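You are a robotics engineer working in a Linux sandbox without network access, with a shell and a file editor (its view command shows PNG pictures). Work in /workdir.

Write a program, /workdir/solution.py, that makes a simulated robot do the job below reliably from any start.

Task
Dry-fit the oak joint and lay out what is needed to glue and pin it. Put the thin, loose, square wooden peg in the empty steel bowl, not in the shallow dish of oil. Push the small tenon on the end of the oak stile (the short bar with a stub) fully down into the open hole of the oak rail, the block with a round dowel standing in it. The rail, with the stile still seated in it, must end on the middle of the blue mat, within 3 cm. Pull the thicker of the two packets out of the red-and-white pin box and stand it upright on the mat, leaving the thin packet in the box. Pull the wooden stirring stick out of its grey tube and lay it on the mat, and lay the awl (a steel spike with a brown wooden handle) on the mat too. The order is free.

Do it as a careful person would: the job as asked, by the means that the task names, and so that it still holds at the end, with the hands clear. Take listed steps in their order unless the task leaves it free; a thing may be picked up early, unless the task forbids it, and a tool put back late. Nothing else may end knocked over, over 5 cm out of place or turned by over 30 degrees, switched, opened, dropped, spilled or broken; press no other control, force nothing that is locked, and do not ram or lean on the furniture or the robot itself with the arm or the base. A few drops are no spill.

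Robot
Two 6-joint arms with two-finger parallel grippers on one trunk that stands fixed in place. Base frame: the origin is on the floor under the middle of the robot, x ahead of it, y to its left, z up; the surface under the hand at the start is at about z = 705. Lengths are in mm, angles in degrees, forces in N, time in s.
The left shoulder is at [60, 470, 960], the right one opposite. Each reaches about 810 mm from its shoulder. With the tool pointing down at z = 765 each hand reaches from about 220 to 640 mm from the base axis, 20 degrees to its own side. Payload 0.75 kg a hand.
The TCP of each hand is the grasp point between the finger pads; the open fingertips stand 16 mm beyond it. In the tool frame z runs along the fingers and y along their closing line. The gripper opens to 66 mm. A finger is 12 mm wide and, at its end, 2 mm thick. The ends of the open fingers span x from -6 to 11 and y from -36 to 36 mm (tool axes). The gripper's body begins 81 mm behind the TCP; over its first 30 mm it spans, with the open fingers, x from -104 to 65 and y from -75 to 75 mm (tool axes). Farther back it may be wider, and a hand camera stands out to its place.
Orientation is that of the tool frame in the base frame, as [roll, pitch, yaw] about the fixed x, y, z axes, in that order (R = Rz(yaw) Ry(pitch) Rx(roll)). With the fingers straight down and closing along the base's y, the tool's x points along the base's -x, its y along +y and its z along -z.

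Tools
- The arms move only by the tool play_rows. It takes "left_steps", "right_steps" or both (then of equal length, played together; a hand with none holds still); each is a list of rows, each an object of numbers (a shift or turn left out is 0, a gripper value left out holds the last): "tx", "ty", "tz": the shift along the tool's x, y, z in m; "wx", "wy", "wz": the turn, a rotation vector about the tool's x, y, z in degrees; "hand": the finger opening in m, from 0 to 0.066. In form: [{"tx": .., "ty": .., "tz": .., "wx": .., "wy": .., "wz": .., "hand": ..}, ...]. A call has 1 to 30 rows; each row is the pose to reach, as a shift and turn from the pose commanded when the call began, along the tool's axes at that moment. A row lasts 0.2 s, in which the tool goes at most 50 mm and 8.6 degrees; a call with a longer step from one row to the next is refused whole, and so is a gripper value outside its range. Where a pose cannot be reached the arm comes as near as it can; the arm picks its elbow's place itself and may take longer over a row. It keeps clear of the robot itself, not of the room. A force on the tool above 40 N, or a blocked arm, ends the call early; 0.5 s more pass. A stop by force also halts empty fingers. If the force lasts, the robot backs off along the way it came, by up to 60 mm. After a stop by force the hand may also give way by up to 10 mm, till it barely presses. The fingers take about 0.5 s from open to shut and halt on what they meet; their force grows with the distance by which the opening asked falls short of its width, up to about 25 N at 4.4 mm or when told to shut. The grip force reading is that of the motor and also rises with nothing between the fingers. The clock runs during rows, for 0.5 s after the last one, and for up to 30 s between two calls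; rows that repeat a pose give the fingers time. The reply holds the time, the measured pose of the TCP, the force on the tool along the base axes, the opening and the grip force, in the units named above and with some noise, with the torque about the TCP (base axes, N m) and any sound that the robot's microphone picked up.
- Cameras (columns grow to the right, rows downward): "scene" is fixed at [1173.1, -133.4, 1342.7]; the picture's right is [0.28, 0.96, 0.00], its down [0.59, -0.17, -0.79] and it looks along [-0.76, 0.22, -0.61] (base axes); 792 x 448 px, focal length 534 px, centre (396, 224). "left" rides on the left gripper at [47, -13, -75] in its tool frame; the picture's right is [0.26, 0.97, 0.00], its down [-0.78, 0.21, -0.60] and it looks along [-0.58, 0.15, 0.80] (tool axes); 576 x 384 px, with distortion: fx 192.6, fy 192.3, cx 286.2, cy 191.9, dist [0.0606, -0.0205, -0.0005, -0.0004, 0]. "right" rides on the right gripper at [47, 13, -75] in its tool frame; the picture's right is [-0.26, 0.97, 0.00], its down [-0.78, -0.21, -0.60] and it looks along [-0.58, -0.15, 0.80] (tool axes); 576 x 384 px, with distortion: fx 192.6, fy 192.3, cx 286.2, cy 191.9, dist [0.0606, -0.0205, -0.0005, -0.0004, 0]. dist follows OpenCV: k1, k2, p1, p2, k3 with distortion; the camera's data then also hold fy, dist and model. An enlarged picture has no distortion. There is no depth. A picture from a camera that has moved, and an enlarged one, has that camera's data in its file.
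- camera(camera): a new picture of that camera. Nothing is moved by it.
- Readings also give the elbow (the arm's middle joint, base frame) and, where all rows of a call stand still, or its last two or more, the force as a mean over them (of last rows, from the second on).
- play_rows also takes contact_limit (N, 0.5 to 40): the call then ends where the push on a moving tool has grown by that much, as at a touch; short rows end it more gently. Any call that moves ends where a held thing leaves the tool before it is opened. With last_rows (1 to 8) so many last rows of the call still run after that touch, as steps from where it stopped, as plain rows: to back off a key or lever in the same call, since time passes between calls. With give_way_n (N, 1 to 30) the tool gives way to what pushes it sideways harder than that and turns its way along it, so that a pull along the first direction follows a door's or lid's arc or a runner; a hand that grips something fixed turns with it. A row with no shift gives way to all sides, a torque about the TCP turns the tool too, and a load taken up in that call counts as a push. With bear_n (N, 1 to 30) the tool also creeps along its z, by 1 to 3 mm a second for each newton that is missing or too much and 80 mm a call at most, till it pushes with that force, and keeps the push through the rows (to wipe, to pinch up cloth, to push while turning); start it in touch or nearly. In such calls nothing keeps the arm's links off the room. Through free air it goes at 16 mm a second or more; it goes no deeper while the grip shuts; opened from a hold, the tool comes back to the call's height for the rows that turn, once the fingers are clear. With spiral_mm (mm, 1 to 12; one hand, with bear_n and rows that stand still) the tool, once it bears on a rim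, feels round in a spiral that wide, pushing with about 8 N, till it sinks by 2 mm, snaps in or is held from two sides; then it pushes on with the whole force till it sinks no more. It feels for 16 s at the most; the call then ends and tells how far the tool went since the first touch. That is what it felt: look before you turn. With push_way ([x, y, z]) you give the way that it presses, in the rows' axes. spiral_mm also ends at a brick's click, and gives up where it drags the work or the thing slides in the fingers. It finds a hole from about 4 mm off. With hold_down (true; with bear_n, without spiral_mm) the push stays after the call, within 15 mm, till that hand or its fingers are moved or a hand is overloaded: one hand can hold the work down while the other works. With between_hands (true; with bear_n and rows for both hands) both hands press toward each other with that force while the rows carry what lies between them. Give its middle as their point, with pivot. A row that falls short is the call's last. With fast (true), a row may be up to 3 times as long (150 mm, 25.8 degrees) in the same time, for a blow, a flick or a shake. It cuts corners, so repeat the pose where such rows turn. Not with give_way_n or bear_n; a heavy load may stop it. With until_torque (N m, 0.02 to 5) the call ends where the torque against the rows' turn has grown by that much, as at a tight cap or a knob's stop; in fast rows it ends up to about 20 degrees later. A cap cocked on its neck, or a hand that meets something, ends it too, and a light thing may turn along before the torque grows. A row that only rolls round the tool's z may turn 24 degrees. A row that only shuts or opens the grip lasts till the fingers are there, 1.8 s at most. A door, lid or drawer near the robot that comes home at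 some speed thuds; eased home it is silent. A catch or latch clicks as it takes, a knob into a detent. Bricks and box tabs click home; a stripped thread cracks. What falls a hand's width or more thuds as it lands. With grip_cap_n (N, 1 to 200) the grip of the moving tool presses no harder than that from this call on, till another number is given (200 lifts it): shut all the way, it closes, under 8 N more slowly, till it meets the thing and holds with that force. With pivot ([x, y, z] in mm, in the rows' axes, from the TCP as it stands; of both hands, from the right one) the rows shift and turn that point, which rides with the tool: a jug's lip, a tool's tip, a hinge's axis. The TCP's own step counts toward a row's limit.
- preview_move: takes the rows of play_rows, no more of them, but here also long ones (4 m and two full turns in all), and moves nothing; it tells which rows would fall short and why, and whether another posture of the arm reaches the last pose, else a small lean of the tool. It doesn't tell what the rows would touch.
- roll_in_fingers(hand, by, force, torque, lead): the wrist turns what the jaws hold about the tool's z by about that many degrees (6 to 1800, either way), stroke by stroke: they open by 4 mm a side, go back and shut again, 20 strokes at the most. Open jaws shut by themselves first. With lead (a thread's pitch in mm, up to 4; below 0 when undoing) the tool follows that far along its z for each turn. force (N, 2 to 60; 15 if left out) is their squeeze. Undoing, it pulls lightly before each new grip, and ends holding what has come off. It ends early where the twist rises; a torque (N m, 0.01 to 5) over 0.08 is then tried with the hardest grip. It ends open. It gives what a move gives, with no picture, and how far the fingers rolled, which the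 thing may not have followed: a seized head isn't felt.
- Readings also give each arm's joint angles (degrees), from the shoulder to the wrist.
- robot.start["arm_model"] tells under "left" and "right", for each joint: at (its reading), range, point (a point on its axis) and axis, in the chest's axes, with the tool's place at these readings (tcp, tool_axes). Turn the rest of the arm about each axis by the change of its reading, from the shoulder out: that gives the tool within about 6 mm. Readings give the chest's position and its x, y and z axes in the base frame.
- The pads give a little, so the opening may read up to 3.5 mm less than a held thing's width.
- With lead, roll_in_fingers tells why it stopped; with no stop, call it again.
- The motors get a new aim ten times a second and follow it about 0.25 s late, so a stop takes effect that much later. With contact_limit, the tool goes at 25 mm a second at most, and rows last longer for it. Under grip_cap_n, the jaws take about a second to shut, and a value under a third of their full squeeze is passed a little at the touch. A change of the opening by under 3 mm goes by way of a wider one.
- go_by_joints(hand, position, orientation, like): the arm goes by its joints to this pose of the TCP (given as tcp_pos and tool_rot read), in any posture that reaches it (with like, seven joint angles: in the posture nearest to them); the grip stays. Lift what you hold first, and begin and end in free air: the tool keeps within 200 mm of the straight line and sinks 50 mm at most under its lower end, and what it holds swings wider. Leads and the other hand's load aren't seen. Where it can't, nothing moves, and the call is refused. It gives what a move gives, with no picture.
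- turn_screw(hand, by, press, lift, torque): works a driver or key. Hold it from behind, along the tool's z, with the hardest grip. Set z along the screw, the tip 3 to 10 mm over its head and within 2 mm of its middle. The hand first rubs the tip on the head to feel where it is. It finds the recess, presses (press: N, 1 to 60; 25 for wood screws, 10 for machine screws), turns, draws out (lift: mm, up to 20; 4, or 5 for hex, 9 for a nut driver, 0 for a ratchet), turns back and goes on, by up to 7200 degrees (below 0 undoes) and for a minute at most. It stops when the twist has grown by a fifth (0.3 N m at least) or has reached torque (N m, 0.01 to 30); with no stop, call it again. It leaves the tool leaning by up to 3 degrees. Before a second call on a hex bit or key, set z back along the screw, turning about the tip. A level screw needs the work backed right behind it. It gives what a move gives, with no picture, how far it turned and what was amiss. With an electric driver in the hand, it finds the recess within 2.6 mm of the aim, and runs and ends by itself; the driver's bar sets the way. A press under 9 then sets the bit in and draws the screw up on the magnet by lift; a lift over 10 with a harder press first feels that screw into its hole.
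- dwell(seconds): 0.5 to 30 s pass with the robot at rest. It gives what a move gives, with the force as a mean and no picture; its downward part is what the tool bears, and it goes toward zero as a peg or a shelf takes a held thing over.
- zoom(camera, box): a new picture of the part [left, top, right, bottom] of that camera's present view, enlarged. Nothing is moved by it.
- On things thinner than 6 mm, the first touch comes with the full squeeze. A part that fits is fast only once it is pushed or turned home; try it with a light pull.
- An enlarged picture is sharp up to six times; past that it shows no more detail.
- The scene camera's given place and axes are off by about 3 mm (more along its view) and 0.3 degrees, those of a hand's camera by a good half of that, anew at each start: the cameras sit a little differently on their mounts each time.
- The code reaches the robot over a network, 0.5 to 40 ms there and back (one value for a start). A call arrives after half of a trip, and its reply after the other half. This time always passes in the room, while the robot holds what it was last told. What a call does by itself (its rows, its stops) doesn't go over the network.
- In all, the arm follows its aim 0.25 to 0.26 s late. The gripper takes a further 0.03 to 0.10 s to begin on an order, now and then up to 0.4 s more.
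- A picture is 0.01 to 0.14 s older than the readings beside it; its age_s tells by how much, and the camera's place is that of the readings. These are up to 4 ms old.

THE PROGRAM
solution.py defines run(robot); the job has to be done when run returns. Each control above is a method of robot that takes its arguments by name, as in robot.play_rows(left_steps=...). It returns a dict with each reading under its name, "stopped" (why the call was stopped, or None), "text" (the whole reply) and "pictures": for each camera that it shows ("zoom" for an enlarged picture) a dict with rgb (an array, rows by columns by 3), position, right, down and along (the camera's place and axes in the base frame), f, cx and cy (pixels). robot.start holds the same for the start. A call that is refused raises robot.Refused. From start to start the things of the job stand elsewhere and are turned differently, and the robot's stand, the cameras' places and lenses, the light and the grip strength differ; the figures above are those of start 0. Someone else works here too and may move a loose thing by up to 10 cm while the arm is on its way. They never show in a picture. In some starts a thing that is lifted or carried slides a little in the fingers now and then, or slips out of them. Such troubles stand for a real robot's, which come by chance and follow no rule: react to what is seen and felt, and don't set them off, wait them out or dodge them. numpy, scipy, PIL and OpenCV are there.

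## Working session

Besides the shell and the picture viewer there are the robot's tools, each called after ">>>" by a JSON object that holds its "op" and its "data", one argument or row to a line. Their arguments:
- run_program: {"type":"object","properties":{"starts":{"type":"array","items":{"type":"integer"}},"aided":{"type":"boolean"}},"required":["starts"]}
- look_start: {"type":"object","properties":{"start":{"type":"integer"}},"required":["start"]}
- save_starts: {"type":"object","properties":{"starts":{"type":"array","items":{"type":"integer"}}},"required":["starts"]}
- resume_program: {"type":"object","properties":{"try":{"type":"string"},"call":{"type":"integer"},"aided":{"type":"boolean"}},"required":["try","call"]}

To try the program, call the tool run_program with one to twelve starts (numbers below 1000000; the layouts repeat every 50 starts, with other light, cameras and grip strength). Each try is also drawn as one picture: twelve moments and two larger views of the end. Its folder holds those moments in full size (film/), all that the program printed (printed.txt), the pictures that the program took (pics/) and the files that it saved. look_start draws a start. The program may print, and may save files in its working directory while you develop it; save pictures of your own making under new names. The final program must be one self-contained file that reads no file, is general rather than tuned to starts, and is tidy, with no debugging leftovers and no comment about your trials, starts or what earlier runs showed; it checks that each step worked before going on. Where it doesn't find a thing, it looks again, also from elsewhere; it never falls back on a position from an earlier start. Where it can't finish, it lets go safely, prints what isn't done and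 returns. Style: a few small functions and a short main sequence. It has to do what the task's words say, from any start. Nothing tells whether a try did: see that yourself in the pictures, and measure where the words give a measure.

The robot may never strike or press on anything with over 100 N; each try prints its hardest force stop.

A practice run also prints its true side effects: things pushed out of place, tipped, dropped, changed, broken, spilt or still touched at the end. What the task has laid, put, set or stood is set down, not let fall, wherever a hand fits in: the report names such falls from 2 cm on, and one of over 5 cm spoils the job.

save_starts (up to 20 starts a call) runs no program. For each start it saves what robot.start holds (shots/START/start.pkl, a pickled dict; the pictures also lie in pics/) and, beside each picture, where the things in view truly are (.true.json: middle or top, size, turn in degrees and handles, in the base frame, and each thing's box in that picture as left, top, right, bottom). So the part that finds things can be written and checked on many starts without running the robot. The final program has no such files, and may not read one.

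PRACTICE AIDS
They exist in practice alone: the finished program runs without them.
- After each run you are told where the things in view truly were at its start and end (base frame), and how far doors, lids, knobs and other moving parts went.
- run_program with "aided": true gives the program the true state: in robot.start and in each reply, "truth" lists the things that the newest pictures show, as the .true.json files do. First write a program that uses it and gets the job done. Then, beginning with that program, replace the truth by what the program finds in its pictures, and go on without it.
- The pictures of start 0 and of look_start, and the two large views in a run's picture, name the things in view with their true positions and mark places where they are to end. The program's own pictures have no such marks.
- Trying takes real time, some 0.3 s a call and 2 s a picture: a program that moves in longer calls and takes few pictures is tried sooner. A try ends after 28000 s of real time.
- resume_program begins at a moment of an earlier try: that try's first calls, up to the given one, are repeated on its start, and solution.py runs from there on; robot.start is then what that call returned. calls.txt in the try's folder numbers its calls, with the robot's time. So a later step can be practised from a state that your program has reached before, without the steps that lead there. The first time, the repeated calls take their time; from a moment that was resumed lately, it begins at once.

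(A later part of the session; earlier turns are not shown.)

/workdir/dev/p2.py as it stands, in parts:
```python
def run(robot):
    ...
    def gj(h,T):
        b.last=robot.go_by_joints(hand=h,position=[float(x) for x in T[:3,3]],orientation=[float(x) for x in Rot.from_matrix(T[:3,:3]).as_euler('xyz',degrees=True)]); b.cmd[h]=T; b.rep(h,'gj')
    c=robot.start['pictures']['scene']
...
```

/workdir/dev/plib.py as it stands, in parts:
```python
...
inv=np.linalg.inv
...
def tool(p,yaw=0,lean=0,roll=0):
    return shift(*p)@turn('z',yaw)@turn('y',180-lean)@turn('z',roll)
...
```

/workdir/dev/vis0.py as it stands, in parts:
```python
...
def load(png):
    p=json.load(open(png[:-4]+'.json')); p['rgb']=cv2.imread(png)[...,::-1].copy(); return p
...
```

```bash
mkdir -p /workdir/src && cd /workdir/src && cat > s1_geometry.py <<'E'
"""Dry-fit the oak joint and lay out the pin packet, the stirring stick and the awl.

The things are found by matching their shapes to the camera pictures. One Kalman filter
holds their poses together with the errors of the arms and cameras, so that every look
also calibrates the robot. Grips, set-down places and paths are chosen by reach and
clearance. Lengths are in mm, angles in degrees, poses are 4 x 4 matrices in the base frame.
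"""
from functools import lru_cache

import cv2
import numpy as np
from numpy.linalg import inv, norm
from scipy.spatial import ConvexHull
from scipy.spatial.transform import Rotation

TABLE = 705.0
SIDES = ("left", "right")


class Setback(Exception):
    """A step did not work out; the thing has to be looked for and tried again."""


# ---------------------------------------------------------------- poses

def shift(x=0.0, y=0.0, z=0.0):
    offset = np.stack(np.broadcast_arrays(x, y, z), -1)
    pose = np.tile(np.eye(4), offset.shape[:-1] + (1, 1))
    pose[..., :3, 3] = offset
    return pose


def turn(axis, angle):
    i, j = {"x": (1, 2), "y": (2, 0), "z": (0, 1)}[axis]
    angle = np.radians(angle)
    pose = np.tile(np.eye(4), np.shape(angle) + (1, 1))
    pose[..., i, i] = pose[..., j, j] = np.cos(angle)
    pose[..., j, i], pose[..., i, j] = np.sin(angle), -np.sin(angle)
    return pose


def twist(six):
    """The pose given by a shift and a rotation vector."""
    six = np.asarray(six, float)
    pose = shift(*np.moveaxis(six[..., :3], -1, 0))
    pose[..., :3, :3] = Rotation.from_rotvec(six[..., 3:], degrees=True).as_matrix()
    return pose


def between(a, b):
    """The shift and rotation vector, in the axes of pose a, that lead to pose b."""
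    step = inv(a) @ b
    spin = Rotation.from_matrix(step[..., :3, :3]).as_rotvec(degrees=True)
    return np.concatenate([step[..., :3, 3], spin], -1)


def apply(pose, points):
    return points @ np.swapaxes(pose[..., :3, :3], -1, -2) + pose[..., None, :3, 3]


def chain(*groups):
    """All products of one pose out of each group."""
    poses = np.eye(4)[None]
    for group in groups:
        poses = (poses[:, None] @ np.reshape(group, (1, -1, 4, 4))).reshape(-1, 4, 4)
    return poses


def span(low, high, step):
    return np.arange(low, high + step / 2, step)


def grid(xs, ys, zs=0.0):
    return shift(*np.meshgrid(xs, ys, zs)).reshape(-1, 4, 4)


def heading(pose):
    return np.degrees(np.arctan2(pose[..., 1, 0], pose[..., 0, 0]))


# ---------------------------------------------------------------- shapes

def block(length, width, height, at=(0, 0, 0)):
    signs = np.array([[x, y, z] for x in (-1, 1) for y in (-1, 1) for z in (-1, 1)])
    return signs * [length, width, height] / 2 + at


def lathe(profile, axis="z", at=(0, 0, 0), sides=24):
    """The corners of a round body; the profile lists (place on the axis, radius)."""
    angles = np.arange(sides) * 2 * np.pi / sides
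    points = np.array([[r * np.cos(a), r * np.sin(a), h] for h, r in profile for a in angles])
    return (points if axis == "z" else points[:, [2, 0, 1]]) + at


class Shape:
    """A union of convex parts, with points along its edges and on its skin."""

    def __init__(self, *parts, spacing=4.0, open_top=False):
        self.open_top, self.corners, self.planes = open_top, np.vstack(parts), []
        self.centre = (self.corners.min(0) + self.corners.max(0)) / 2
        self.radius = norm(self.corners - self.centre, axis=1).max()
        edges, skin, rng = [], [], np.random.default_rng(0)
        for points in parts:
            hull = ConvexHull(points)
            self.planes.append(np.unique(hull.equations.round(4), axis=0))
            for i, (face, normal) in enumerate(zip(points[hull.simplices], hull.equations[:, :3])):
                area = norm(np.cross(face[1] - face[0], face[2] - face[0])) / 2
                if not (open_top and abs(normal[2]) > 0.99 and face[0, 2] > 0):
                    skin.append(rng.dirichlet([1, 1, 1], int(area / spacing ** 2 + rng.random())) @ face)
                for k, j in enumerate(hull.neighbors[i]):
                    (a, b), other = np.delete(face, k, 0), hull.equations[j, :3]
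                    count = round(norm(b - a) / spacing)
                    if j > i and normal @ other < 0.9999:
                        edges += [np.r_[a + (b - a) * (n + 0.5) / count, (b - a) / norm(b - a), normal, other]
                                  for n in range(count)]
        self.edge, self.along, *self.normals = np.split(np.array(edges), 4, axis=1)
        self.skin = rng.permutation(np.vstack(skin))

    def outline(self, eyes):
        """For each eye (in the shape's axes), which edge points lie on a contour or a sharp edge."""
        one, two = (eyes @ n.T > (self.edge * n).sum(1) for n in self.normals)
        return (one != two) | (one & ((self.normals[0] * self.normals[1]).sum(1) < 0.5))

    def hit(self, eye, rays):
        """How many ray lengths from the eye each ray meets the shape, or infinity."""
        found = np.full(len(rays), np.inf)
        aside = norm(np.cross(self.centre - eye, rays), axis=1) / norm(rays, axis=1)
        near = np.flatnonzero(aside < self.radius)
        for planes in self.planes:
            rate = rays[near] @ planes[:, :3].T
            reach = -(planes[:, :3] @ eye + planes[:, 3] + 0.2) / np.where(rate == 0, 1e-9, rate)
            entries = np.where(rate < 0, reach, -np.inf)
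            first, last = entries.max(1), np.where(rate < 0, np.inf, reach).min(1)
            meets = (first > 0) & (first < last)
            if self.open_top:
                first = np.where(planes[entries.argmax(1), 2] > 0.99, last, first)
            found[near] = np.minimum(found[near], np.where(meets, first, np.inf))
        return found

    def distance(self, points):
        """The least distance of the points from the shape, negative inside, at most 30."""
        box = (points > self.corners.min(0) - 30) & (points < self.corners.max(0) + 30)
        points = points[box.all(1)]
        return min((points @ p[:, :3].T + p[:, 3]).max(1).min(initial=30) for p in self.planes)


SHAPES = {
    "mat": Shape(block(320, 200, 4), spacing=10),
    "rail": Shape(block(150, 60, 40), block(12, 12, 0.02, (-40, 0, 20)),
                  lathe([(20, 5), (66, 5)], at=(40, 0, 0), sides=10), spacing=3),
    "stile": Shape(block(90, 40, 30, (-12.5, 0, 0)), block(25, 10, 10, (45, 0, 0)), spacing=3),
    "bowl": Shape(lathe([(-23, 25), (-13, 43), (0, 52.5), (23, 60)], sides=36), spacing=5, open_top=True),
    "box": Shape(block(130, 85, 75), block(124, 79, 0.02, (0, 0, 37.5)), open_top=True),
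    "packet": Shape(block(90, 44, 86)),
    "thin packet": Shape(block(70, 20, 108)),
    "tube": Shape(lathe([(-55, 24), (55, 24)]), lathe([(54.98, 21), (55, 21)]), open_top=True),
    "stick": Shape(block(200, 16, 6)),
    "awl": Shape(lathe([(-65, 6), (-60, 13), (-50, 18.5), (-25, 17), (0, 8.5)], "x"),
                 lathe([(0, 8.5), (10, 8)], "x"), lathe([(10, 2.5), (65, 2.5)], "x", sides=8), spacing=3),
    "peg": Shape(block(60, 10, 10), spacing=2),
}
BEAM, BEAM_POSE = Shape(block(120, 1200, 40), spacing=12), shift(110, 0, 813)
LINK = Shape(block(340, 70, 70, (150, 0, 0)), spacing=50)
MORTISE = shift(-40, 0, 20)
TENON_LENGTH, TENON_TIP = 25.0, 57.5


@lru_cache(maxsize=None)
def hand_shape(gap):
    """The gripper in the tool's axes, with the fingers that far apart."""
    sections = [(16, -6, 9, 2), (-45, -29, 31, 28), (-68, -24, 24, 28)]
    fingers = [np.array([[x, side * (gap / 2 + y), z] for z, left, right, thick in sections
                         for x in (left, right) for y in (0, thick)]) for side in (-1, 1)]
    return Shape(*fingers, block(66, 150, 36, (0, 0, -84)), block(44, 44, 26, (50, 0, -77)),
                 block(76, 46, 50, (-68, 0, -104)), block(70, 70, 130, (0, 0, -165)), spacing=50)


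def resting(name):
    """The ways in which a thing can lie, as poses over the point of the surface beneath it."""
    rolls = {"peg": span(0, 270, 90), "stile": span(0, 270, 90), "stick": span(0, 180, 180),
             "awl": span(0, 345, 15)}.get(name, np.zeros(1))
    poses = turn("y", 3 if name == "awl" else 0) @ turn("x", rolls)
    return shift(z=-apply(poses, SHAPES[name].corners)[..., 2].min(1)) @ poses


# ---------------------------------------------------------------- arm kinematics

UPPER_ARM, FOREARM, HAND_LENGTH, ELBOW_OFFSET = 305.9, 300.0, 199.7, 11.31
JOINT_LOW = np.array([-170, -95, 24, -168, 10, -168])
JOINT_HIGH = np.array([170, 68.5, 170, 168, 120, 168])


def shoulder(side):
    return np.array([60, 470 if side == "left" else -470, 960])


def links(side, joints):
    """The poses of the upper arm, the forearm and the tool."""
    q, sign = np.moveaxis(joints, -1, 0), -1 if side == "left" else 1
    upper = shift(*shoulder(side)) @ turn("z", sign * q[0]) @ turn("y", q[1] + ELBOW_OFFSET - 90)
    fore = upper @ shift(UPPER_ARM) @ turn("y", q[2] - ELBOW_OFFSET)
    wrist = fore @ shift(FOREARM) @ turn("x", sign * q[3]) @ turn("y", q[4]) @ turn("x", sign * q[5])
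    return upper, fore, wrist @ shift(HAND_LENGTH) @ turn("y", 90)


def forward(side, joints):
    return links(side, joints)[2]


def backward(side, poses):
    """The joint angles, elbow up and wrist bent forward, that give the tool poses."""
    sign = -1 if side == "left" else 1
    x, y, z = np.moveaxis(poses[..., :3, 3] - HAND_LENGTH * poses[..., :3, 2] - shoulder(side), -1, 0)
    far, swing = np.sqrt(x * x + y * y + z * z), np.degrees(np.arctan2(y, x))

    def corner(a, b, opposite):
        return np.degrees(np.arccos(np.clip((a * a + b * b - opposite ** 2) / (2 * a * b), -1, 1)))

    bend = 180 - corner(UPPER_ARM, FOREARM, far)
    dip = np.degrees(np.arctan2(-z, np.hypot(x, y))) - corner(UPPER_ARM, far, FOREARM)
    m = turn("y", -dip - bend) @ turn("z", -swing) @ poses @ turn("y", -90)
    wrist = np.degrees([np.arctan2(m[..., 1, 0], -m[..., 2, 0]), np.arccos(np.clip(m[..., 0, 0], -1, 1)),
                        np.arctan2(m[..., 0, 1], m[..., 0, 2])])
    return np.stack([sign * swing, dip + 90 - ELBOW_OFFSET, bend + ELBOW_OFFSET,
                     sign * wrist[0], wrist[1], sign * wrist[2]], -1)


def leeway(joints):
    """The degrees left to the nearest joint limit, negative beyond it."""
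    return np.minimum(joints - JOINT_LOW, JOINT_HIGH - joints).min(-1)


def tool_pose(point, yaw=0.0, lean=0.0):
    """Fingers down, their tips swung out by lean toward the direction yaw."""
    return shift(*point) @ turn("z", yaw) @ turn("y", 180 - lean)


E
cat > s2_vision.py <<'E'
# ---------------------------------------------------------------- pictures

# Colours as ranges of (lightness, red against blue, magenta against green), in logarithms
# and relative to the bench top, which takes out the light and the camera's colour cast.
BENCH = [(-0.35, -0.07, -0.04), (0.25, 0.09, 0.04)]
BLUE = [(-1.2, -0.85, -0.05), (-0.1, -0.35, 0.15)]
OAK = [(-1.3, 0.2, -0.17), (0.2, 0.65, -0.02)]
PALE = [(-0.7, 0.03, -0.16), (0.4, 0.3, -0.045)]
STEEL = [(-1.2, -0.42, 0.01), (0.6, -0.15, 0.13)]
GREY = [(-1.2, -0.26, -0.03), (-0.22, 0.03, 0.07)]
BROWN = [(-1.5, -0.08, 0.0), (-0.3, 0.28, 0.11)]
WHITE = [(-0.5, -0.35, 0.01), (0.6, -0.1, 0.13)]
RED = [(-1.4, -0.1, 0.14), (0.3, 1.6, 1.3)]
COLOURS = {"mat": [BLUE], "rail": [OAK], "stile": [OAK], "bowl": [STEEL, GREY], "box": [GREY, WHITE, RED],
           "packet": [GREY, WHITE, RED], "thin packet": [GREY, WHITE, RED], "tube": [GREY],
           "stick": [PALE], "awl": [BROWN], "peg": [PALE], "free": [BENCH, BLUE]}


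class View:
    """One picture without distortion, and the pose of its camera."""

    def __init__(self, camera, picture, benches):
        self.camera, self.masks, rgb = camera, {}, picture["rgb"]
        self.focal = np.array([picture["f"], picture.get("fy", picture["f"])])
        self.middle = np.array([picture["cx"], picture["cy"]]) - 0.5
        self.size = np.array(rgb.shape[1::-1])
        self.valid = np.ones(rgb.shape[:2], np.uint8)
        if "dist" in picture:
            lens = np.vstack([np.c_[np.diag(self.focal), self.middle], [0, 0, 1]]), np.array(picture["dist"], float)
            rgb, self.valid = cv2.undistort(rgb, *lens), cv2.undistort(self.valid, *lens)
        self.valid = cv2.erode(self.valid, np.ones((9, 9)), borderValue=0) > 0
        self.given = shift(*picture["position"])
        axes = np.c_[picture["right"], picture["down"], picture["along"]]
        self.given[:3, :3] = Rotation.from_matrix(axes).as_matrix()
        self.pose, self.bodies = self.given, []
        smooth = cv2.GaussianBlur(rgb.astype(np.float32), (0, 0), 0.8)
        self.lab = cv2.cvtColor(smooth / 255, cv2.COLOR_RGB2Lab) * np.float32([1, 1.5, 1.5])
        self.tone = np.log(smooth + 8) @ np.float32([[1 / 3, 1, 1], [1 / 3, 0, -2], [1 / 3, -1, 1]])
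        if camera not in benches:
            benches[camera] = self.bench_tone()
        self.tone -= benches[camera]

    def bench_tone(self):
        pixels, inside = self.pixels(grid(span(280, 720, 12), span(-400, 450, 12), TABLE)[:, :3, 3])
        tones = self.tone[pixels][inside]
        return np.median(tones[tones[:, 0] > np.percentile(tones[:, 0], 50)], axis=0)

    def project(self, points):
        """The picture coordinates and the depth of points of the room."""
        local = (points - self.pose[:3, 3]) @ self.pose[:3, :3]
        depth = np.maximum(local[..., 2], 1)
        return local[..., :2] / depth[..., None] * self.focal + self.middle, depth

    def index(self, spots):
        spots = np.clip(spots + 0.5, 0, self.size - 1).astype(int)
        return spots[..., 1], spots[..., 0]

    def pixels(self, points, cover=None):
        """Where the points fall, and whether they are in the picture and not behind the cover."""
        spots, depth = self.project(points)
        rows, columns = self.index(spots)
        seen = self.valid[rows, columns]
        if cover is not None:
            seen &= depth < cover[rows // 3, columns // 3] + 3
        return (rows, columns), seen

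    def first_hit(self, bodies, rays):
        """How far along the rays from the camera the first of the (shape, pose) bodies lies."""
        return np.min([shape.hit(apply(inv(pose), self.pose[None, :3, 3])[0], rays @ pose[:3, :3])
                       for shape, pose in bodies], axis=0)

    def cover(self, bodies):
        """A coarse depth picture of the bodies and the robot."""
        spots = np.stack(np.meshgrid(*(np.arange(1, n + 2, 3) for n in self.size)), -1)
        rays = np.c_[(spots.reshape(-1, 2) - self.middle) / self.focal, np.ones(spots[..., 0].size)]
        return self.first_hit(bodies + self.bodies, rays @ self.pose[:3, :3].T).reshape(spots.shape[:2])

    def colour(self, name):
        """For each pixel, how well it suits the thing's colours, from 0 to 1."""
        if name not in self.masks:
            off = [(np.maximum(low - self.tone, self.tone - high) / [0.15, 0.05, 0.025]).max(-1)
                   for low, high in np.float32(COLOURS[name])]
            self.masks[name] = np.clip(1 - np.min(off, axis=0), 0, 1)
        return self.masks[name]

    def across(self, points, along):
        """The picture coordinates of edge points, the unit vectors across the edge, and the depth."""
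        spots, depth = self.project(points)
        tangent = self.project(points + along)[0] - spots
        return spots, tangent[:, ::-1] * [1, -1] / (norm(tangent, axis=1, keepdims=True) + 1e-9), depth

    def colour_evidence(self, name, poses, cover, count=40):
        """Per pose: the share of the skin that shows the right colour, and the share in sight."""
        pixels, seen = self.pixels(apply(poses, SHAPES[name].skin[:count]), cover)
        return np.array([(self.colour(name)[pixels] * seen).mean(1), seen.mean(1)])

    def edge_evidence(self, name, poses, cover, slack):
        """Per pose: the share of the outline with an edge within slack, and the share in sight."""
        shape, eyes = SHAPES[name], apply(inv(poses), self.pose[None, :3, 3])[:, 0]
        every = 1 if slack < 3 else 3
        which, point = np.nonzero(shape.outline(eyes)[:, ::every])
        point, axes = point * every, poses[which, :3, :3]
        points = np.einsum("nij,nj->ni", axes, shape.edge[point]) + poses[which, :3, 3]
        spots, across, depth = self.across(points, np.einsum("nij,nj->ni", axes, shape.along[point]))
        reach = across * np.maximum(slack * self.focal[0] / depth, 1.3)[:, None]
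        step_across, step_along = (norm(self.lab[self.index(spots + r)] - self.lab[self.index(spots - r)], axis=1)
                                   for r in (reach, reach[:, ::-1] * [1, -1]))
        seen = self.pixels(points, cover)[1]
        strength = np.tanh(np.maximum(step_across - step_along, 0) / 8) * seen
        sums = [np.bincount(which, w, len(poses)) for w in (strength, seen, None)]
        return np.array(sums[:2]) / np.maximum(sums[2], 1)

    def edge_offsets(self, name, pose, bodies, reach):
        """For the visible outline: pixels to the nearest edge, their slope by the pose, and a weight."""
        shape, eye = SHAPES[name], self.pose[:3, 3]
        keep = shape.outline(apply(inv(pose), eye[None]))[0]
        points, along = apply(pose, shape.edge[keep]), shape.along[keep] @ pose[:3, :3].T
        keep = self.pixels(points)[1] & (self.first_hit(bodies + self.bodies, points - eye) > 0.995)
        if keep.sum() < 5:
            return np.zeros(0), np.zeros((0, 6)), np.zeros(0)
        points = points[keep]
        spots, across, depth = self.across(points, along[keep])
        steps = span(-reach - 1.5, reach + 1.5, 0.5)
        lines = spots[:, None] + across[:, None] * steps[:, None]
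        colours = sum(cv2.remap(self.lab, np.float32(lines + k * across[:, None, ::-1] * [1, -1]), None,
                                cv2.INTER_LINEAR, borderMode=cv2.BORDER_REPLICATE) for k in (-1.5, 0, 1.5)) / 3
        change = norm(colours[:, 4:] - colours[:, :-4], axis=2)
        before, here, after, steps = change[:, :-2], change[:, 1:-1], change[:, 2:], steps[3:-3]
        merit = (here >= after) * (here > before) * np.tanh(here / 12) * np.exp(-(steps / reach) ** 2)
        best = np.arange(len(points)), merit.argmax(1)
        offsets = steps[best[1]] + (before - after)[best] / np.minimum(before + after - 2 * here, -1e-6)[best] / 4
        slope = np.stack([((self.project(points + 0.01 * axis)[0] - spots) * across).sum(1) * 100
                          for axis in pose[:3, :3].T], 1)
        slope = np.c_[slope, np.radians(np.cross(apply(inv(pose), points), slope))]
        return offsets, slope, np.tanh(here[best] / 8) ** 2 * (merit[best] > 0)


def support(name, poses, views, covers, slack):
    """How well the views bear out each pose of a thing, from 0 to 1, and how much they show."""
    colour = sum(v.colour_evidence(name, poses, c) for v, c in zip(views, covers))
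    edges = sum(v.edge_evidence(name, poses, c, slack) for v, c in zip(views, covers))
    return np.sqrt(colour[0] / (colour[1] + 0.03)) * edges[0] / (edges[1] + 0.1), edges[1]


def climb(merit, start, spread, rounds=((1, 4), (0.6, 2.5), (0.3, 1.5), (0.12, 1)), count=150):
    """Random search round a pose, ever closer, for the best merit(poses, slack)."""
    rng = np.random.default_rng(0)
    for scale, slack in rounds:
        poses = np.concatenate([start[None], spread(start, rng.normal(size=(count, 6)) * scale)])
        merits = merit(poses, slack)
        start = poses[merits.argmax()]
    return merits.max(), start


def level_spread(size):
    """Scatter poses over the surface that they rest on."""
    def spread(pose, noise):
        centre = shift(*pose[:3, 3])
        return centre @ twist(noise * [size, size, 0, 0, 0, size]) @ inv(centre) @ pose
    return spread


def best_pose(name, poses, views, covers, spread):
    """The pose near one of the given ones that the views support best, with its support."""
    def merit(candidates, slack):
        return support(name, candidates, views, covers, slack)[0]

    colour = sum(v.colour_evidence(name, poses, c, 16) for v, c in zip(views, covers))
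    poses = poses[np.argsort(-colour[0] / (colour[1] + 0.1))[:2500]]
    poses, results = poses[np.argsort(-merit(poses, 4))], []
    while len(poses) and len(results) < 5:
        results.append(climb(merit, poses[0], spread))
        poses = poses[(norm(poses[:, :3, 3] - poses[0, :3, 3], axis=1) > 12) | (poses[:, :3, 0] @ poses[0, :3, 0] < 0.9)]
    return max(results, key=lambda result: result[0])


E
cd ../dev; python3 - <<'E'
import json
zs=set();sz={}
for s in range(40):
    for c in('scene','left','right'):
        for t in json.load(open(f'/workdir/shots/{s}/pics/000_{c}.true.json'))['things']:
            if 'foot_top_z' in t: sz.setdefault(t['name'],set()).add((tuple(t['size']),tuple(t['foot_top_z']),t['tilt']))
for k,v in sz.items(): print(k,v)
E
```

```text
square oak peg {((10.0, 10.0, 60.0), (745.0, 755.0), 90)}
steel parts dish {((120.0, 117.0, 46.0), (705.0, 751.0), 0)}
tenoned oak stile {((40.0, 30.0, 115.0), (705.0, 735.0), 90)}
dowelled oak rail {((150.0, 60.0, 40.0), (705.0, 745.0), 0)}
thick pin packet {((44.0, 90.0, 86.0), (709.0, 795.0), 0)}
stirring stick {((16.0, 6.0, 200.0), (709.0, 907.0), 9)}
marking awl {((38.0, 130.0, 38.0), (704.0, 746.0), 2)}
stick holder {((48.0, 48.0, 110.0), (705.0, 815.0), 0)}
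thin pin packet {((20.0, 70.0, 108.0), (709.0, 817.0), 0)}
panel pin box {((85.0, 130.0, 75.0), (705.0, 780.0), 0)}
non-slip mat {((320.0, 200.0, 4.0), (705.0, 709.0), 0)}
glue brush {((220.0, 51.0, 17.0), (705.0, 722.0), 0)}
```

```bash
cd /workdir/src && cat > s3_world.py <<'E'
# ---------------------------------------------------------------- what is known

# Standard deviations of the errors that the filter estimates.
SCENE_ERROR = [2.5, 2.5, 4, 0.25, 0.25, 0.25]
JOINT_ERROR = [0.9, 0.8, 1.2, 2.5, 2.0, 2.8]
SAG_ERROR = [0.4, 0.4, 0.4]
MOUNT_ERROR = [1.3, 1.3, 1.8, 0.15, 0.15, 0.15]
PLAY_ERROR = np.array([0.7, 0.7, 0.7, 0.25, 0.25, 0.25])
ON_SURFACE = [3, 3, 0.3, 0.2, 0.2, 3]
LEANING = [3, 3, 0.5, 2, 2, 5]
IN_FINGERS = [3, 0.5, 3, 0.7, 4, 0.7]
FOUND, STILL_THERE, WELL_SHOWN = 0.5, 0.36, 0.3


class World:
    """The poses of the things and the errors of the arms and cameras, with their covariance."""

    def __init__(self, robot):
        self.robot, self.benches, self.things, self.views = robot, {}, {}, []
        arm = np.r_[JOINT_ERROR, SAG_ERROR, MOUNT_ERROR, PLAY_ERROR]
        errors = {"scene": SCENE_ERROR, "left": arm, "right": arm, **dict.fromkeys(SHAPES, ON_SURFACE)}
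        ends = np.cumsum([len(e) for e in errors.values()])
        self.slots = {name: np.arange(end - len(e), end) for (name, e), end in zip(errors.items(), ends)}
        self.state, self.covariance = np.zeros(ends[-1]), np.diag(np.concatenate(list(errors.values())) ** 2)
        self.read(robot.start)
        first = {camera: View(camera, picture, self.benches) for camera, picture in robot.start["pictures"].items()}
        self.mounts = {side: inv(self.tool[side]) @ first[side].given for side in SIDES}

    def read(self, reply):
        """Take over the arms' readings from a reply."""
        self.reply = reply
        self.joints = {side: np.delete(reply[side + "_joint angles"], 2) for side in SIDES}
        self.gap = {side: reply[side + "_finger_gap"] for side in SIDES}
        self.tool = {side: shift(*reply[side + "_tcp_pos"]) for side in SIDES}
        for side in SIDES:
            self.tool[side][:3, :3] = Rotation.from_euler("xyz", reply[side + "_tool_rot"], degrees=True).as_matrix()

    def hand_error(self, side, joints, state=None):
        """The step from the tool's pose as it is read to its true pose."""
        error = (self.state if state is None else state)[..., self.slots[side]]
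        dips = np.radians([joints[1] - 80, joints[1] + joints[2] - 90, joints[1] + joints[2] + joints[4] - 90])
        true = joints + error[..., :6]
        true[..., [1, 2, 4]] += error[..., 6:9] * np.cos(dips)
        return inv(forward(side, joints)) @ forward(side, true) @ twist(error[..., 15:])

    def pose(self, name, state=None):
        """The pose of a hand or a thing, for one state of the filter or many."""
        state = self.state if state is None else state
        if name in SIDES:
            return self.tool[name] @ self.hand_error(name, self.joints[name], state)
        carrier, pose = self.things[name]
        centre = shift(*pose[:3, 3])
        pose = centre @ twist(state[..., self.slots[name]]) @ inv(centre) @ pose
        return pose if carrier is None else self.pose(carrier, state) @ pose

    def camera_pose(self, view, state):
        error = state[..., self.slots[view.camera]]
        if view.camera == "scene":
            return view.given @ twist(error)
        return self.pose(view.camera, state) @ self.mounts[view.camera] @ twist(error[..., 9:15])

    def carrier(self, name):
        return self.things[name][0]

    def put(self, name, pose, error=ON_SURFACE, carrier=None):
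        """Believe a thing to be at the pose, riding on a hand or on another thing if given."""
        slot = self.slots[name]
        self.things[name] = carrier, pose if carrier is None else inv(self.pose(carrier)) @ pose
        self.state[slot] = self.covariance[slot] = self.covariance[:, slot] = 0
        self.covariance[slot, slot] = np.square(error)

    def forget(self, name):
        for rider in [other for other in self.things if self.carrier(other) == name]:
            self.forget(rider)
        self.things.pop(name, None)

    def loosen(self, side, keep):
        """Let what is known of a hand's play fade, as it does when the arm moves."""
        slot = self.slots[side][15:]
        self.state[slot] *= keep
        self.covariance[slot] *= keep
        self.covariance[:, slot] *= keep
        self.covariance[slot, slot] += PLAY_ERROR ** 2 * (1 - keep ** 2)

    def bodies(self, *without):
        return [(SHAPES[name], self.pose(name)) for name in self.things if name not in without]

    def arm_bodies(self, side):
        upper, fore, _ = links(side, self.joints[side])
        return [(LINK, upper), (LINK, fore), (hand_shape(round(self.gap[side])), self.pose(side))]

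    def look(self, camera, points=None):
        """Take a picture, enlarged round the points if given, and learn from it."""
        box = None if points is None else self.zoom_box(camera, points)
        reply = self.robot.camera(camera=camera) if box is None else self.robot.zoom(camera=camera, box=box)
        view = View(camera, next(iter(reply["pictures"].values())), self.benches)
        if camera in SIDES:
            self.tool[camera] = view.given @ inv(self.mounts[camera])
        self.views.append(view)
        self.learn(view)
        return view

    def zoom_box(self, camera, points):
        """The part of a camera's view round the points; None if they aren't in it."""
        picture = self.robot.start["pictures"][camera]
        view = View(camera, picture, self.benches)
        view.pose = self.camera_pose(view, self.state)
        spots = view.project(points)[0]
        low, high = np.clip(spots.min(0), 0, view.size), np.clip(spots.max(0), 0, view.size)
        half = view.size / 2 * np.clip(((high - low) / view.size).max(), 1 / 6, 1)
        middle = np.clip((low + high) / 2, half, view.size - half)
        return [int(v) for v in np.r_[middle - half, middle + half]] if (high > low).all() else None

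    def aim(self, view):
        view.pose = self.camera_pose(view, self.state)
        view.bodies = self.arm_bodies("left") + self.arm_bodies("right") + [(BEAM, BEAM_POSE)]

    def learn(self, view):
        """Correct the filter by a new picture, and forget the things that it shows to be gone."""
        self.aim(view)
        self.align(view)
        view.support = {name: self.check(name, view) for name in self.things}
        for name, (score, shown) in view.support.items():
            if shown > WELL_SHOWN and score < STILL_THERE and name in self.things and self.carrier(name) not in SIDES:
                self.forget(name)
        self.refine([view], [name for name in self.things if view.support[name][0] > STILL_THERE])

    def check(self, name, view):
        cover = view.cover(self.bodies(name))
        score, shown = support(name, self.pose(name)[None], [view], [cover], 2.5)
        return score[0] * (shown[0] + 0.1) / max(shown[0], 0.1), shown[0]

    def align(self, view):
        """Bring the camera's pose near enough for the outlines to be fitted."""
        slot, names = self.slots[view.camera], [name for name in self.things if self.carrier(name) is None]
        root, cover = np.linalg.cholesky(self.covariance[np.ix_(slot, slot)]), view.cover([])

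        def spread(state, noise):
            states = np.tile(state, (len(noise), 1))
            states[:, slot] += noise @ root.T
            return states

        def merit(states, slack):
            moves = view.pose @ inv(self.camera_pose(view, states))
            total = np.zeros(len(states))
            for name in names:
                score, shown = support(name, moves @ self.pose(name), [view], [cover], slack)
                total += score * shown * SHAPES[name].radius
            return total

        scatter = spread(self.state, np.random.default_rng(0).normal(size=(50, len(slot))))
        doubt = norm(between(view.pose, self.camera_pose(view, scatter))[:, 3:], axis=1).mean()
        if names and view.camera in SIDES and doubt > 0.8:
            rounds = (1.2, 12), (0.6, 7), (0.35, 4), (0.2, 3), (0.1, 2)
            self.state = climb(merit, self.state, spread, rounds, 400, len(slot))[1]
            self.refine([view], names, commit=False)

    def refine(self, views, names, commit=True):
        """Fit the outlines of the things to the views: an iterated, outlier-proof filter step."""
        unit = np.eye(len(self.state))
        for name in names:
            self.covariance[self.slots[name], self.slots[name]] += np.square([0.2, 0.2, 0.05, 0.03, 0.03, 0.15])
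        for reach in (6, 4, 3, 2, 2):
            parts, probes = [], self.state + np.vstack([0 * self.state, 0.01 * unit])
            for view in views:
                self.aim(view)
                camera, bodies = inv(self.camera_pose(view, probes)), self.bodies()
                for name in names:
                    offsets, slope, weight = view.edge_offsets(name, self.pose(name), bodies, reach)
                    seen = camera @ self.pose(name, probes)
                    parts.append((offsets, slope @ between(seen[0], seen[1:]).T * 100, weight))
            if not parts:
                return
            offsets, slope, weight = (np.concatenate(p) for p in zip(*parts))
            step = 0 * self.state
            for scale in reach / np.arange(1, 5):
                weighted = slope.T * weight / (1 + ((offsets - slope @ step) / scale) ** 2) / 5
                system = unit + self.covariance @ weighted @ slope
                step = np.linalg.solve(system, self.covariance @ weighted @ offsets + self.prior - self.state)
            self.state = self.state + step
        covariance = np.linalg.solve(system, self.covariance)
        self.covariance = (covariance + covariance.T) / 2
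        for view in views:
            self.aim(view)
E
python3 - <<'E'
import re
s=open('s3_world.py').read()
# keep the prior explicit: align only proposes a starting state
s=s.replace('''        self.aim(view)
        self.align(view)
        view.support''','''        prior = self.state.copy()
        self.aim(view)
        self.align(view)
        view.support''')
s=s.replace('''self.refine([view], [name for name in self.things if view.support[name][0] > STILL_THERE])''','''self.refine([view], [name for name in self.things if view.support[name][0] > STILL_THERE], prior)''')
s=s.replace('''            self.refine([view], names, commit=False)
''','''            self.aim(view)
''')
s=s.replace("def refine(self, views, names, commit=True):","def refine(self, views, names, prior):").replace("self.prior - self.state","prior - self.state")
s=s.replace('''            if not parts:
                return
''','''            if not parts:
                self.state = prior
                return
''')
s+='''
    def height(self, points):
        """The height of the bench or the mat under the points."""
        if "mat" not in self.things:
            return np.full(len(points), TABLE)
        on_mat = (abs(apply(inv(self.pose("mat")), points)[:, :2]) < [160, 100]).all(1)
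        return TABLE + 4.0 * on_mat

    def lying(self, name):
        """The poses in which a thing may lie anywhere on the bench, where its colour shows."""
        rest = resting(name)[:2 if name == "stile" else 1]
        spots = grid(span(190, 820, 6), span(-450, 480, 6), TABLE)
        spots[:, 2, 3] = self.height(spots[:, :3, 3])
        fits = sum(view.colour_evidence(name, spots @ shift(z=rest[0, 2, 3]) @ np.diag([0, 0, 0, 1]), None, 1)
                   for view in self.views)
        spots = spots[np.argsort(-fits[0] / (fits[1] + 0.3))[:3000]]
        full_turn = {"bowl": 0, "tube": 0, "rail": 350, "stile": 350, "awl": 350}.get(name, 175)
        return chain(spots, turn("z", span(0, full_turn, 5 if name in ("mat", "stick") else 10)), rest)

    def places(self, name):
        """Where to search for a thing, the likeliest first: (poses, how they may vary, error)."""
        def within(holder, length, width, height, yaws):
            spots = grid(span(-length, length, 3), span(-width, width, 3), height)
            return chain(self.pose(holder), spots, turn("z", yaws)), level_spread(3), ON_SURFACE

        if name == "peg" and "rail" in self.things:
            yield within("rail", 72, 27, 25, span(0, 170, 10))
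        if name == "peg" and "bowl" in self.things:
            yield within("bowl", 21, 21, -13, span(0, 170, 10))[0], free_spread(3), LEANING
        if name in ("packet", "thin packet") and "box" in self.things:
            yield within("box", 30, 30, SHAPES[name].corners[:, 2].max() - 33.5, span(-10, 10, 5))
        if name == "stile" and "rail" in self.things:
            yield self.pose("rail") @ SEATS, free_spread(1), LEANING
        if name == "stick" and "tube" in self.things:
            leans = chain(turn("z", span(0, 350, 10)), turn("y", span(0, 12, 3)), turn("z", span(0, 165, 15)))
            yield chain(self.pose("tube") @ shift(z=-20), grid(span(-6, 6, 6), span(-6, 6, 6)), leans,
                        shift(z=68) @ turn("y", 90)), upright_spread, LEANING
        yield self.lying(name), level_spread(3), ON_SURFACE

    def find(self, name):
        """Search the present views for a thing; tell whether it is known now."""
        if name in self.things:
            return True
        covers = [view.cover(self.bodies()) for view in self.views]
        for poses, spread, error in self.places(name):
            score, pose = best_pose(name, poses, self.views, covers, spread)
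            if score > FOUND:
                self.put(name, pose, error)
                self.refine(self.views[-1:], [name], self.state)
                return True
        return False


'''
open('s3_world.py','w').write(s)
s=open('s2_vision.py').read()
s=s.replace("(0.12, 1)), count=150):","(0.12, 1)), count=150, freedoms=6):").replace("size=(count, 6)","size=(count, freedoms)")
s=s.replace('''def best_pose(''','''def free_spread(size):
    return lambda pose, noise: pose @ twist(noise * size)


def upright_spread(pose, noise):
    """Scatter the poses of the stick, keeping the height of its top."""
    return pose @ twist(noise * [0.3, 2, 2, 8, 2, 2])


def best_pose(''')
open('s2_vision.py','w').write(s)
s=open('s1_geometry.py').read()
s=s.replace("TENON_LENGTH, TENON_TIP = 25.0, 57.5\n","TENON_LENGTH, TENON_TIP = 25.0, 57.5\nSEATS = chain(MORTISE, turn(\"z\", span(0, 270, 90)), shift(z=TENON_TIP - TENON_LENGTH), turn(\"y\", 90))\n")
s=s.replace('turn("y", 3 if name == "awl" else 0)','turn("y", -1.5 if name == "awl" else 0)').replace("(-50, 18.5), (-25, 17)","(-50, 18.5), (-25, 18)")
open('s1_geometry.py','w').write(s)
E
cd ../dev; cat > tools.py <<'E'
import json,pickle,cv2,numpy as np,glob,time
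src=''.join(open(f).read() for f in sorted(glob.glob('/workdir/src/s[0-9]_*.py')))
open('/workdir/dev/S.py','w').write(src)
from S import *
np.set_printoptions(precision=1,suppress=True,linewidth=170)
exec(open('/workdir/dev/common.py').read())
def sheet(ims,cols,name='z.png'):
    h=max(i.shape[0] for i in ims);w=max(i.shape[1] for i in ims)
    S=np.zeros((h*((len(ims)+cols-1)//cols),w*cols,3),np.uint8)
    for k,i in enumerate(ims): S[k//cols*h:k//cols*h+i.shape[0],k%cols*w:k%cols*w+i.shape[1]]=i
    cv2.imwrite('/workdir/pics/'+name,S[...,::-1])
def start_truth(s):
    return truth_poses([t for c in('scene','left','right') for t in json.load(open(f'/workdir/shots/{s}/pics/000_{c}.true.json'))['things']])
class Fake:
    def __init__(s,n): s.start=pickle.load(open(f'/workdir/shots/{n}/start.pkl','rb'))
    def camera(s,camera): return {'pictures':{camera:s.start['pictures'][camera]}}
E
cat > common.py <<'E'
NAMES={'square oak peg':'peg','steel parts dish':'bowl','tenoned oak stile':'stile','dowelled oak rail':'rail','thick pin packet':'packet','thin pin packet':'thin packet','stirring stick':'stick','marking awl':'awl','stick holder':'tube','panel pin box':'box','non-slip mat':'mat'}
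def truth_poses(things):
    W={}
    for t in things:
        if t['name']=='top side of the mat': W['mat']=shift(*t['top'])@shift(0,0,-2)@turn('z',90)
        n=NAMES.get(t['name'])
        if not n: continue
        off={'rail':180,'mat':180,'awl':90}.get(n,90)
        W[n]=shift(*t['centre'])@turn('z',t['yaw']+off)
        if n=='stick': W[n]=shift(*t['centre'])@turn('y',90+t['tilt'])
        if n=='awl': W[n]=W[n]@turn('y',-2)
    return W
def draw(v,w,robot=True):
    im=(np.clip(cv2.cvtColor(v.lab/np.float32([1,1.5,1.5]),cv2.COLOR_Lab2RGB),0,1)*255).astype(np.uint8)
    B=w.bodies(); eye=v.pose[:3,3]
    for k,(sh,T) in enumerate(B+(v.bodies if robot else [])):
        keep=sh.outline(apply(inv(T),eye[None]))[0]; P=apply(T,sh.edge[keep])
        P=P[v.pixels(P)[1]&(v.first_hit(B+v.bodies,P-eye)>.995)]
        for u in v.project(P)[0]: cv2.circle(im,tuple(np.round(u).astype(int)),0 if k<len(B) else 2,(0,255,0) if k<len(B) else (255,0,255),-1)
    return im
E
cat > b1.py <<'E'
from tools import *
import sys,S
ORDER=['mat','rail','stile','bowl','box','packet','thin packet','tube','stick','awl','peg']
scores={}
bp=S.best_pose
def spy(name,*a):
    r=bp(name,*a); scores.setdefault(name,[]).append(round(float(r[0]),2)); return r
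S.best_pose=spy
for s in map(int,sys.argv[1:]):
    t=time.time(); scores.clear(); w=World(Fake(s)); T=start_truth(s)
    w.look('scene'); w.find('mat'); w.look('right'); w.look('left')
    out=''
    for n in ORDER:
        ok=w.find(n)
        e=norm((w.pose(n)-T[n])[:3,3]) if ok and n in T else -1
        a=np.degrees(np.arccos(min(1,abs(w.pose(n)[:3,0]@T[n][:3,0])))) if e>=0 and n not in('bowl','tube') else 0
        out+=f" {n[:5]} {'/'.join(map(str,scores.get(n,[])))}"+(f' **{e:.0f}mm {a:.0f}d**' if e>7 or a>6 or not ok else '')
    print(s,out,f'{time.time()-t:.0f}s',flush=True)
    sheet([draw(v,w) for v in w.views],2)
E
python3 b1.py 1 2 3 0
```

```text
1  mat 0.66/0.72 **7mm 1d** rail 0.54 stile 0.17/0.63 **8mm 0d** bowl 0.67 box 0.31 **-1mm 0d** packe 0.42 **-1mm 0d** thin  0.35 **-1mm 0d** tube 0.72 **10mm 0d** stick 0.46/0.39 **-1mm 0d** awl 0.49 **-1mm 0d** peg 0.67 15s
2  mat 0.88 rail 0.6 stile 0.25/0.61 bowl 0.68 **9mm 0d** box 0.6 packe 0.56 **20mm 2d** thin  0.51 **10mm 3d** tube 0.68 **8mm 0d** stick 0.49/0.48 **-1mm 0d** awl 0.62 **808mm 53d** peg 0.64 14s
3  mat 0.82/0.74 rail 0.53 stile 0.16/0.54 **29mm 2d** bowl 0.67 **10mm 0d** box 0.54 **17mm 0d** packe 0.5 **20mm 3d** thin  0.52 **25mm 0d** tube 0.57 **13mm 0d** stick 0.58 **8mm 7d** awl 0.44 **-1mm 0d** peg 0.52 15s
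0  mat 0.88/0.84 rail 0.7 stile 0.28/0.72 bowl 0.79 box 0.68 packe 0.63 thin  0.53 tube 0.72 stick 0.55 awl 0.48 **-1mm 0d** peg 0.73 15s
```

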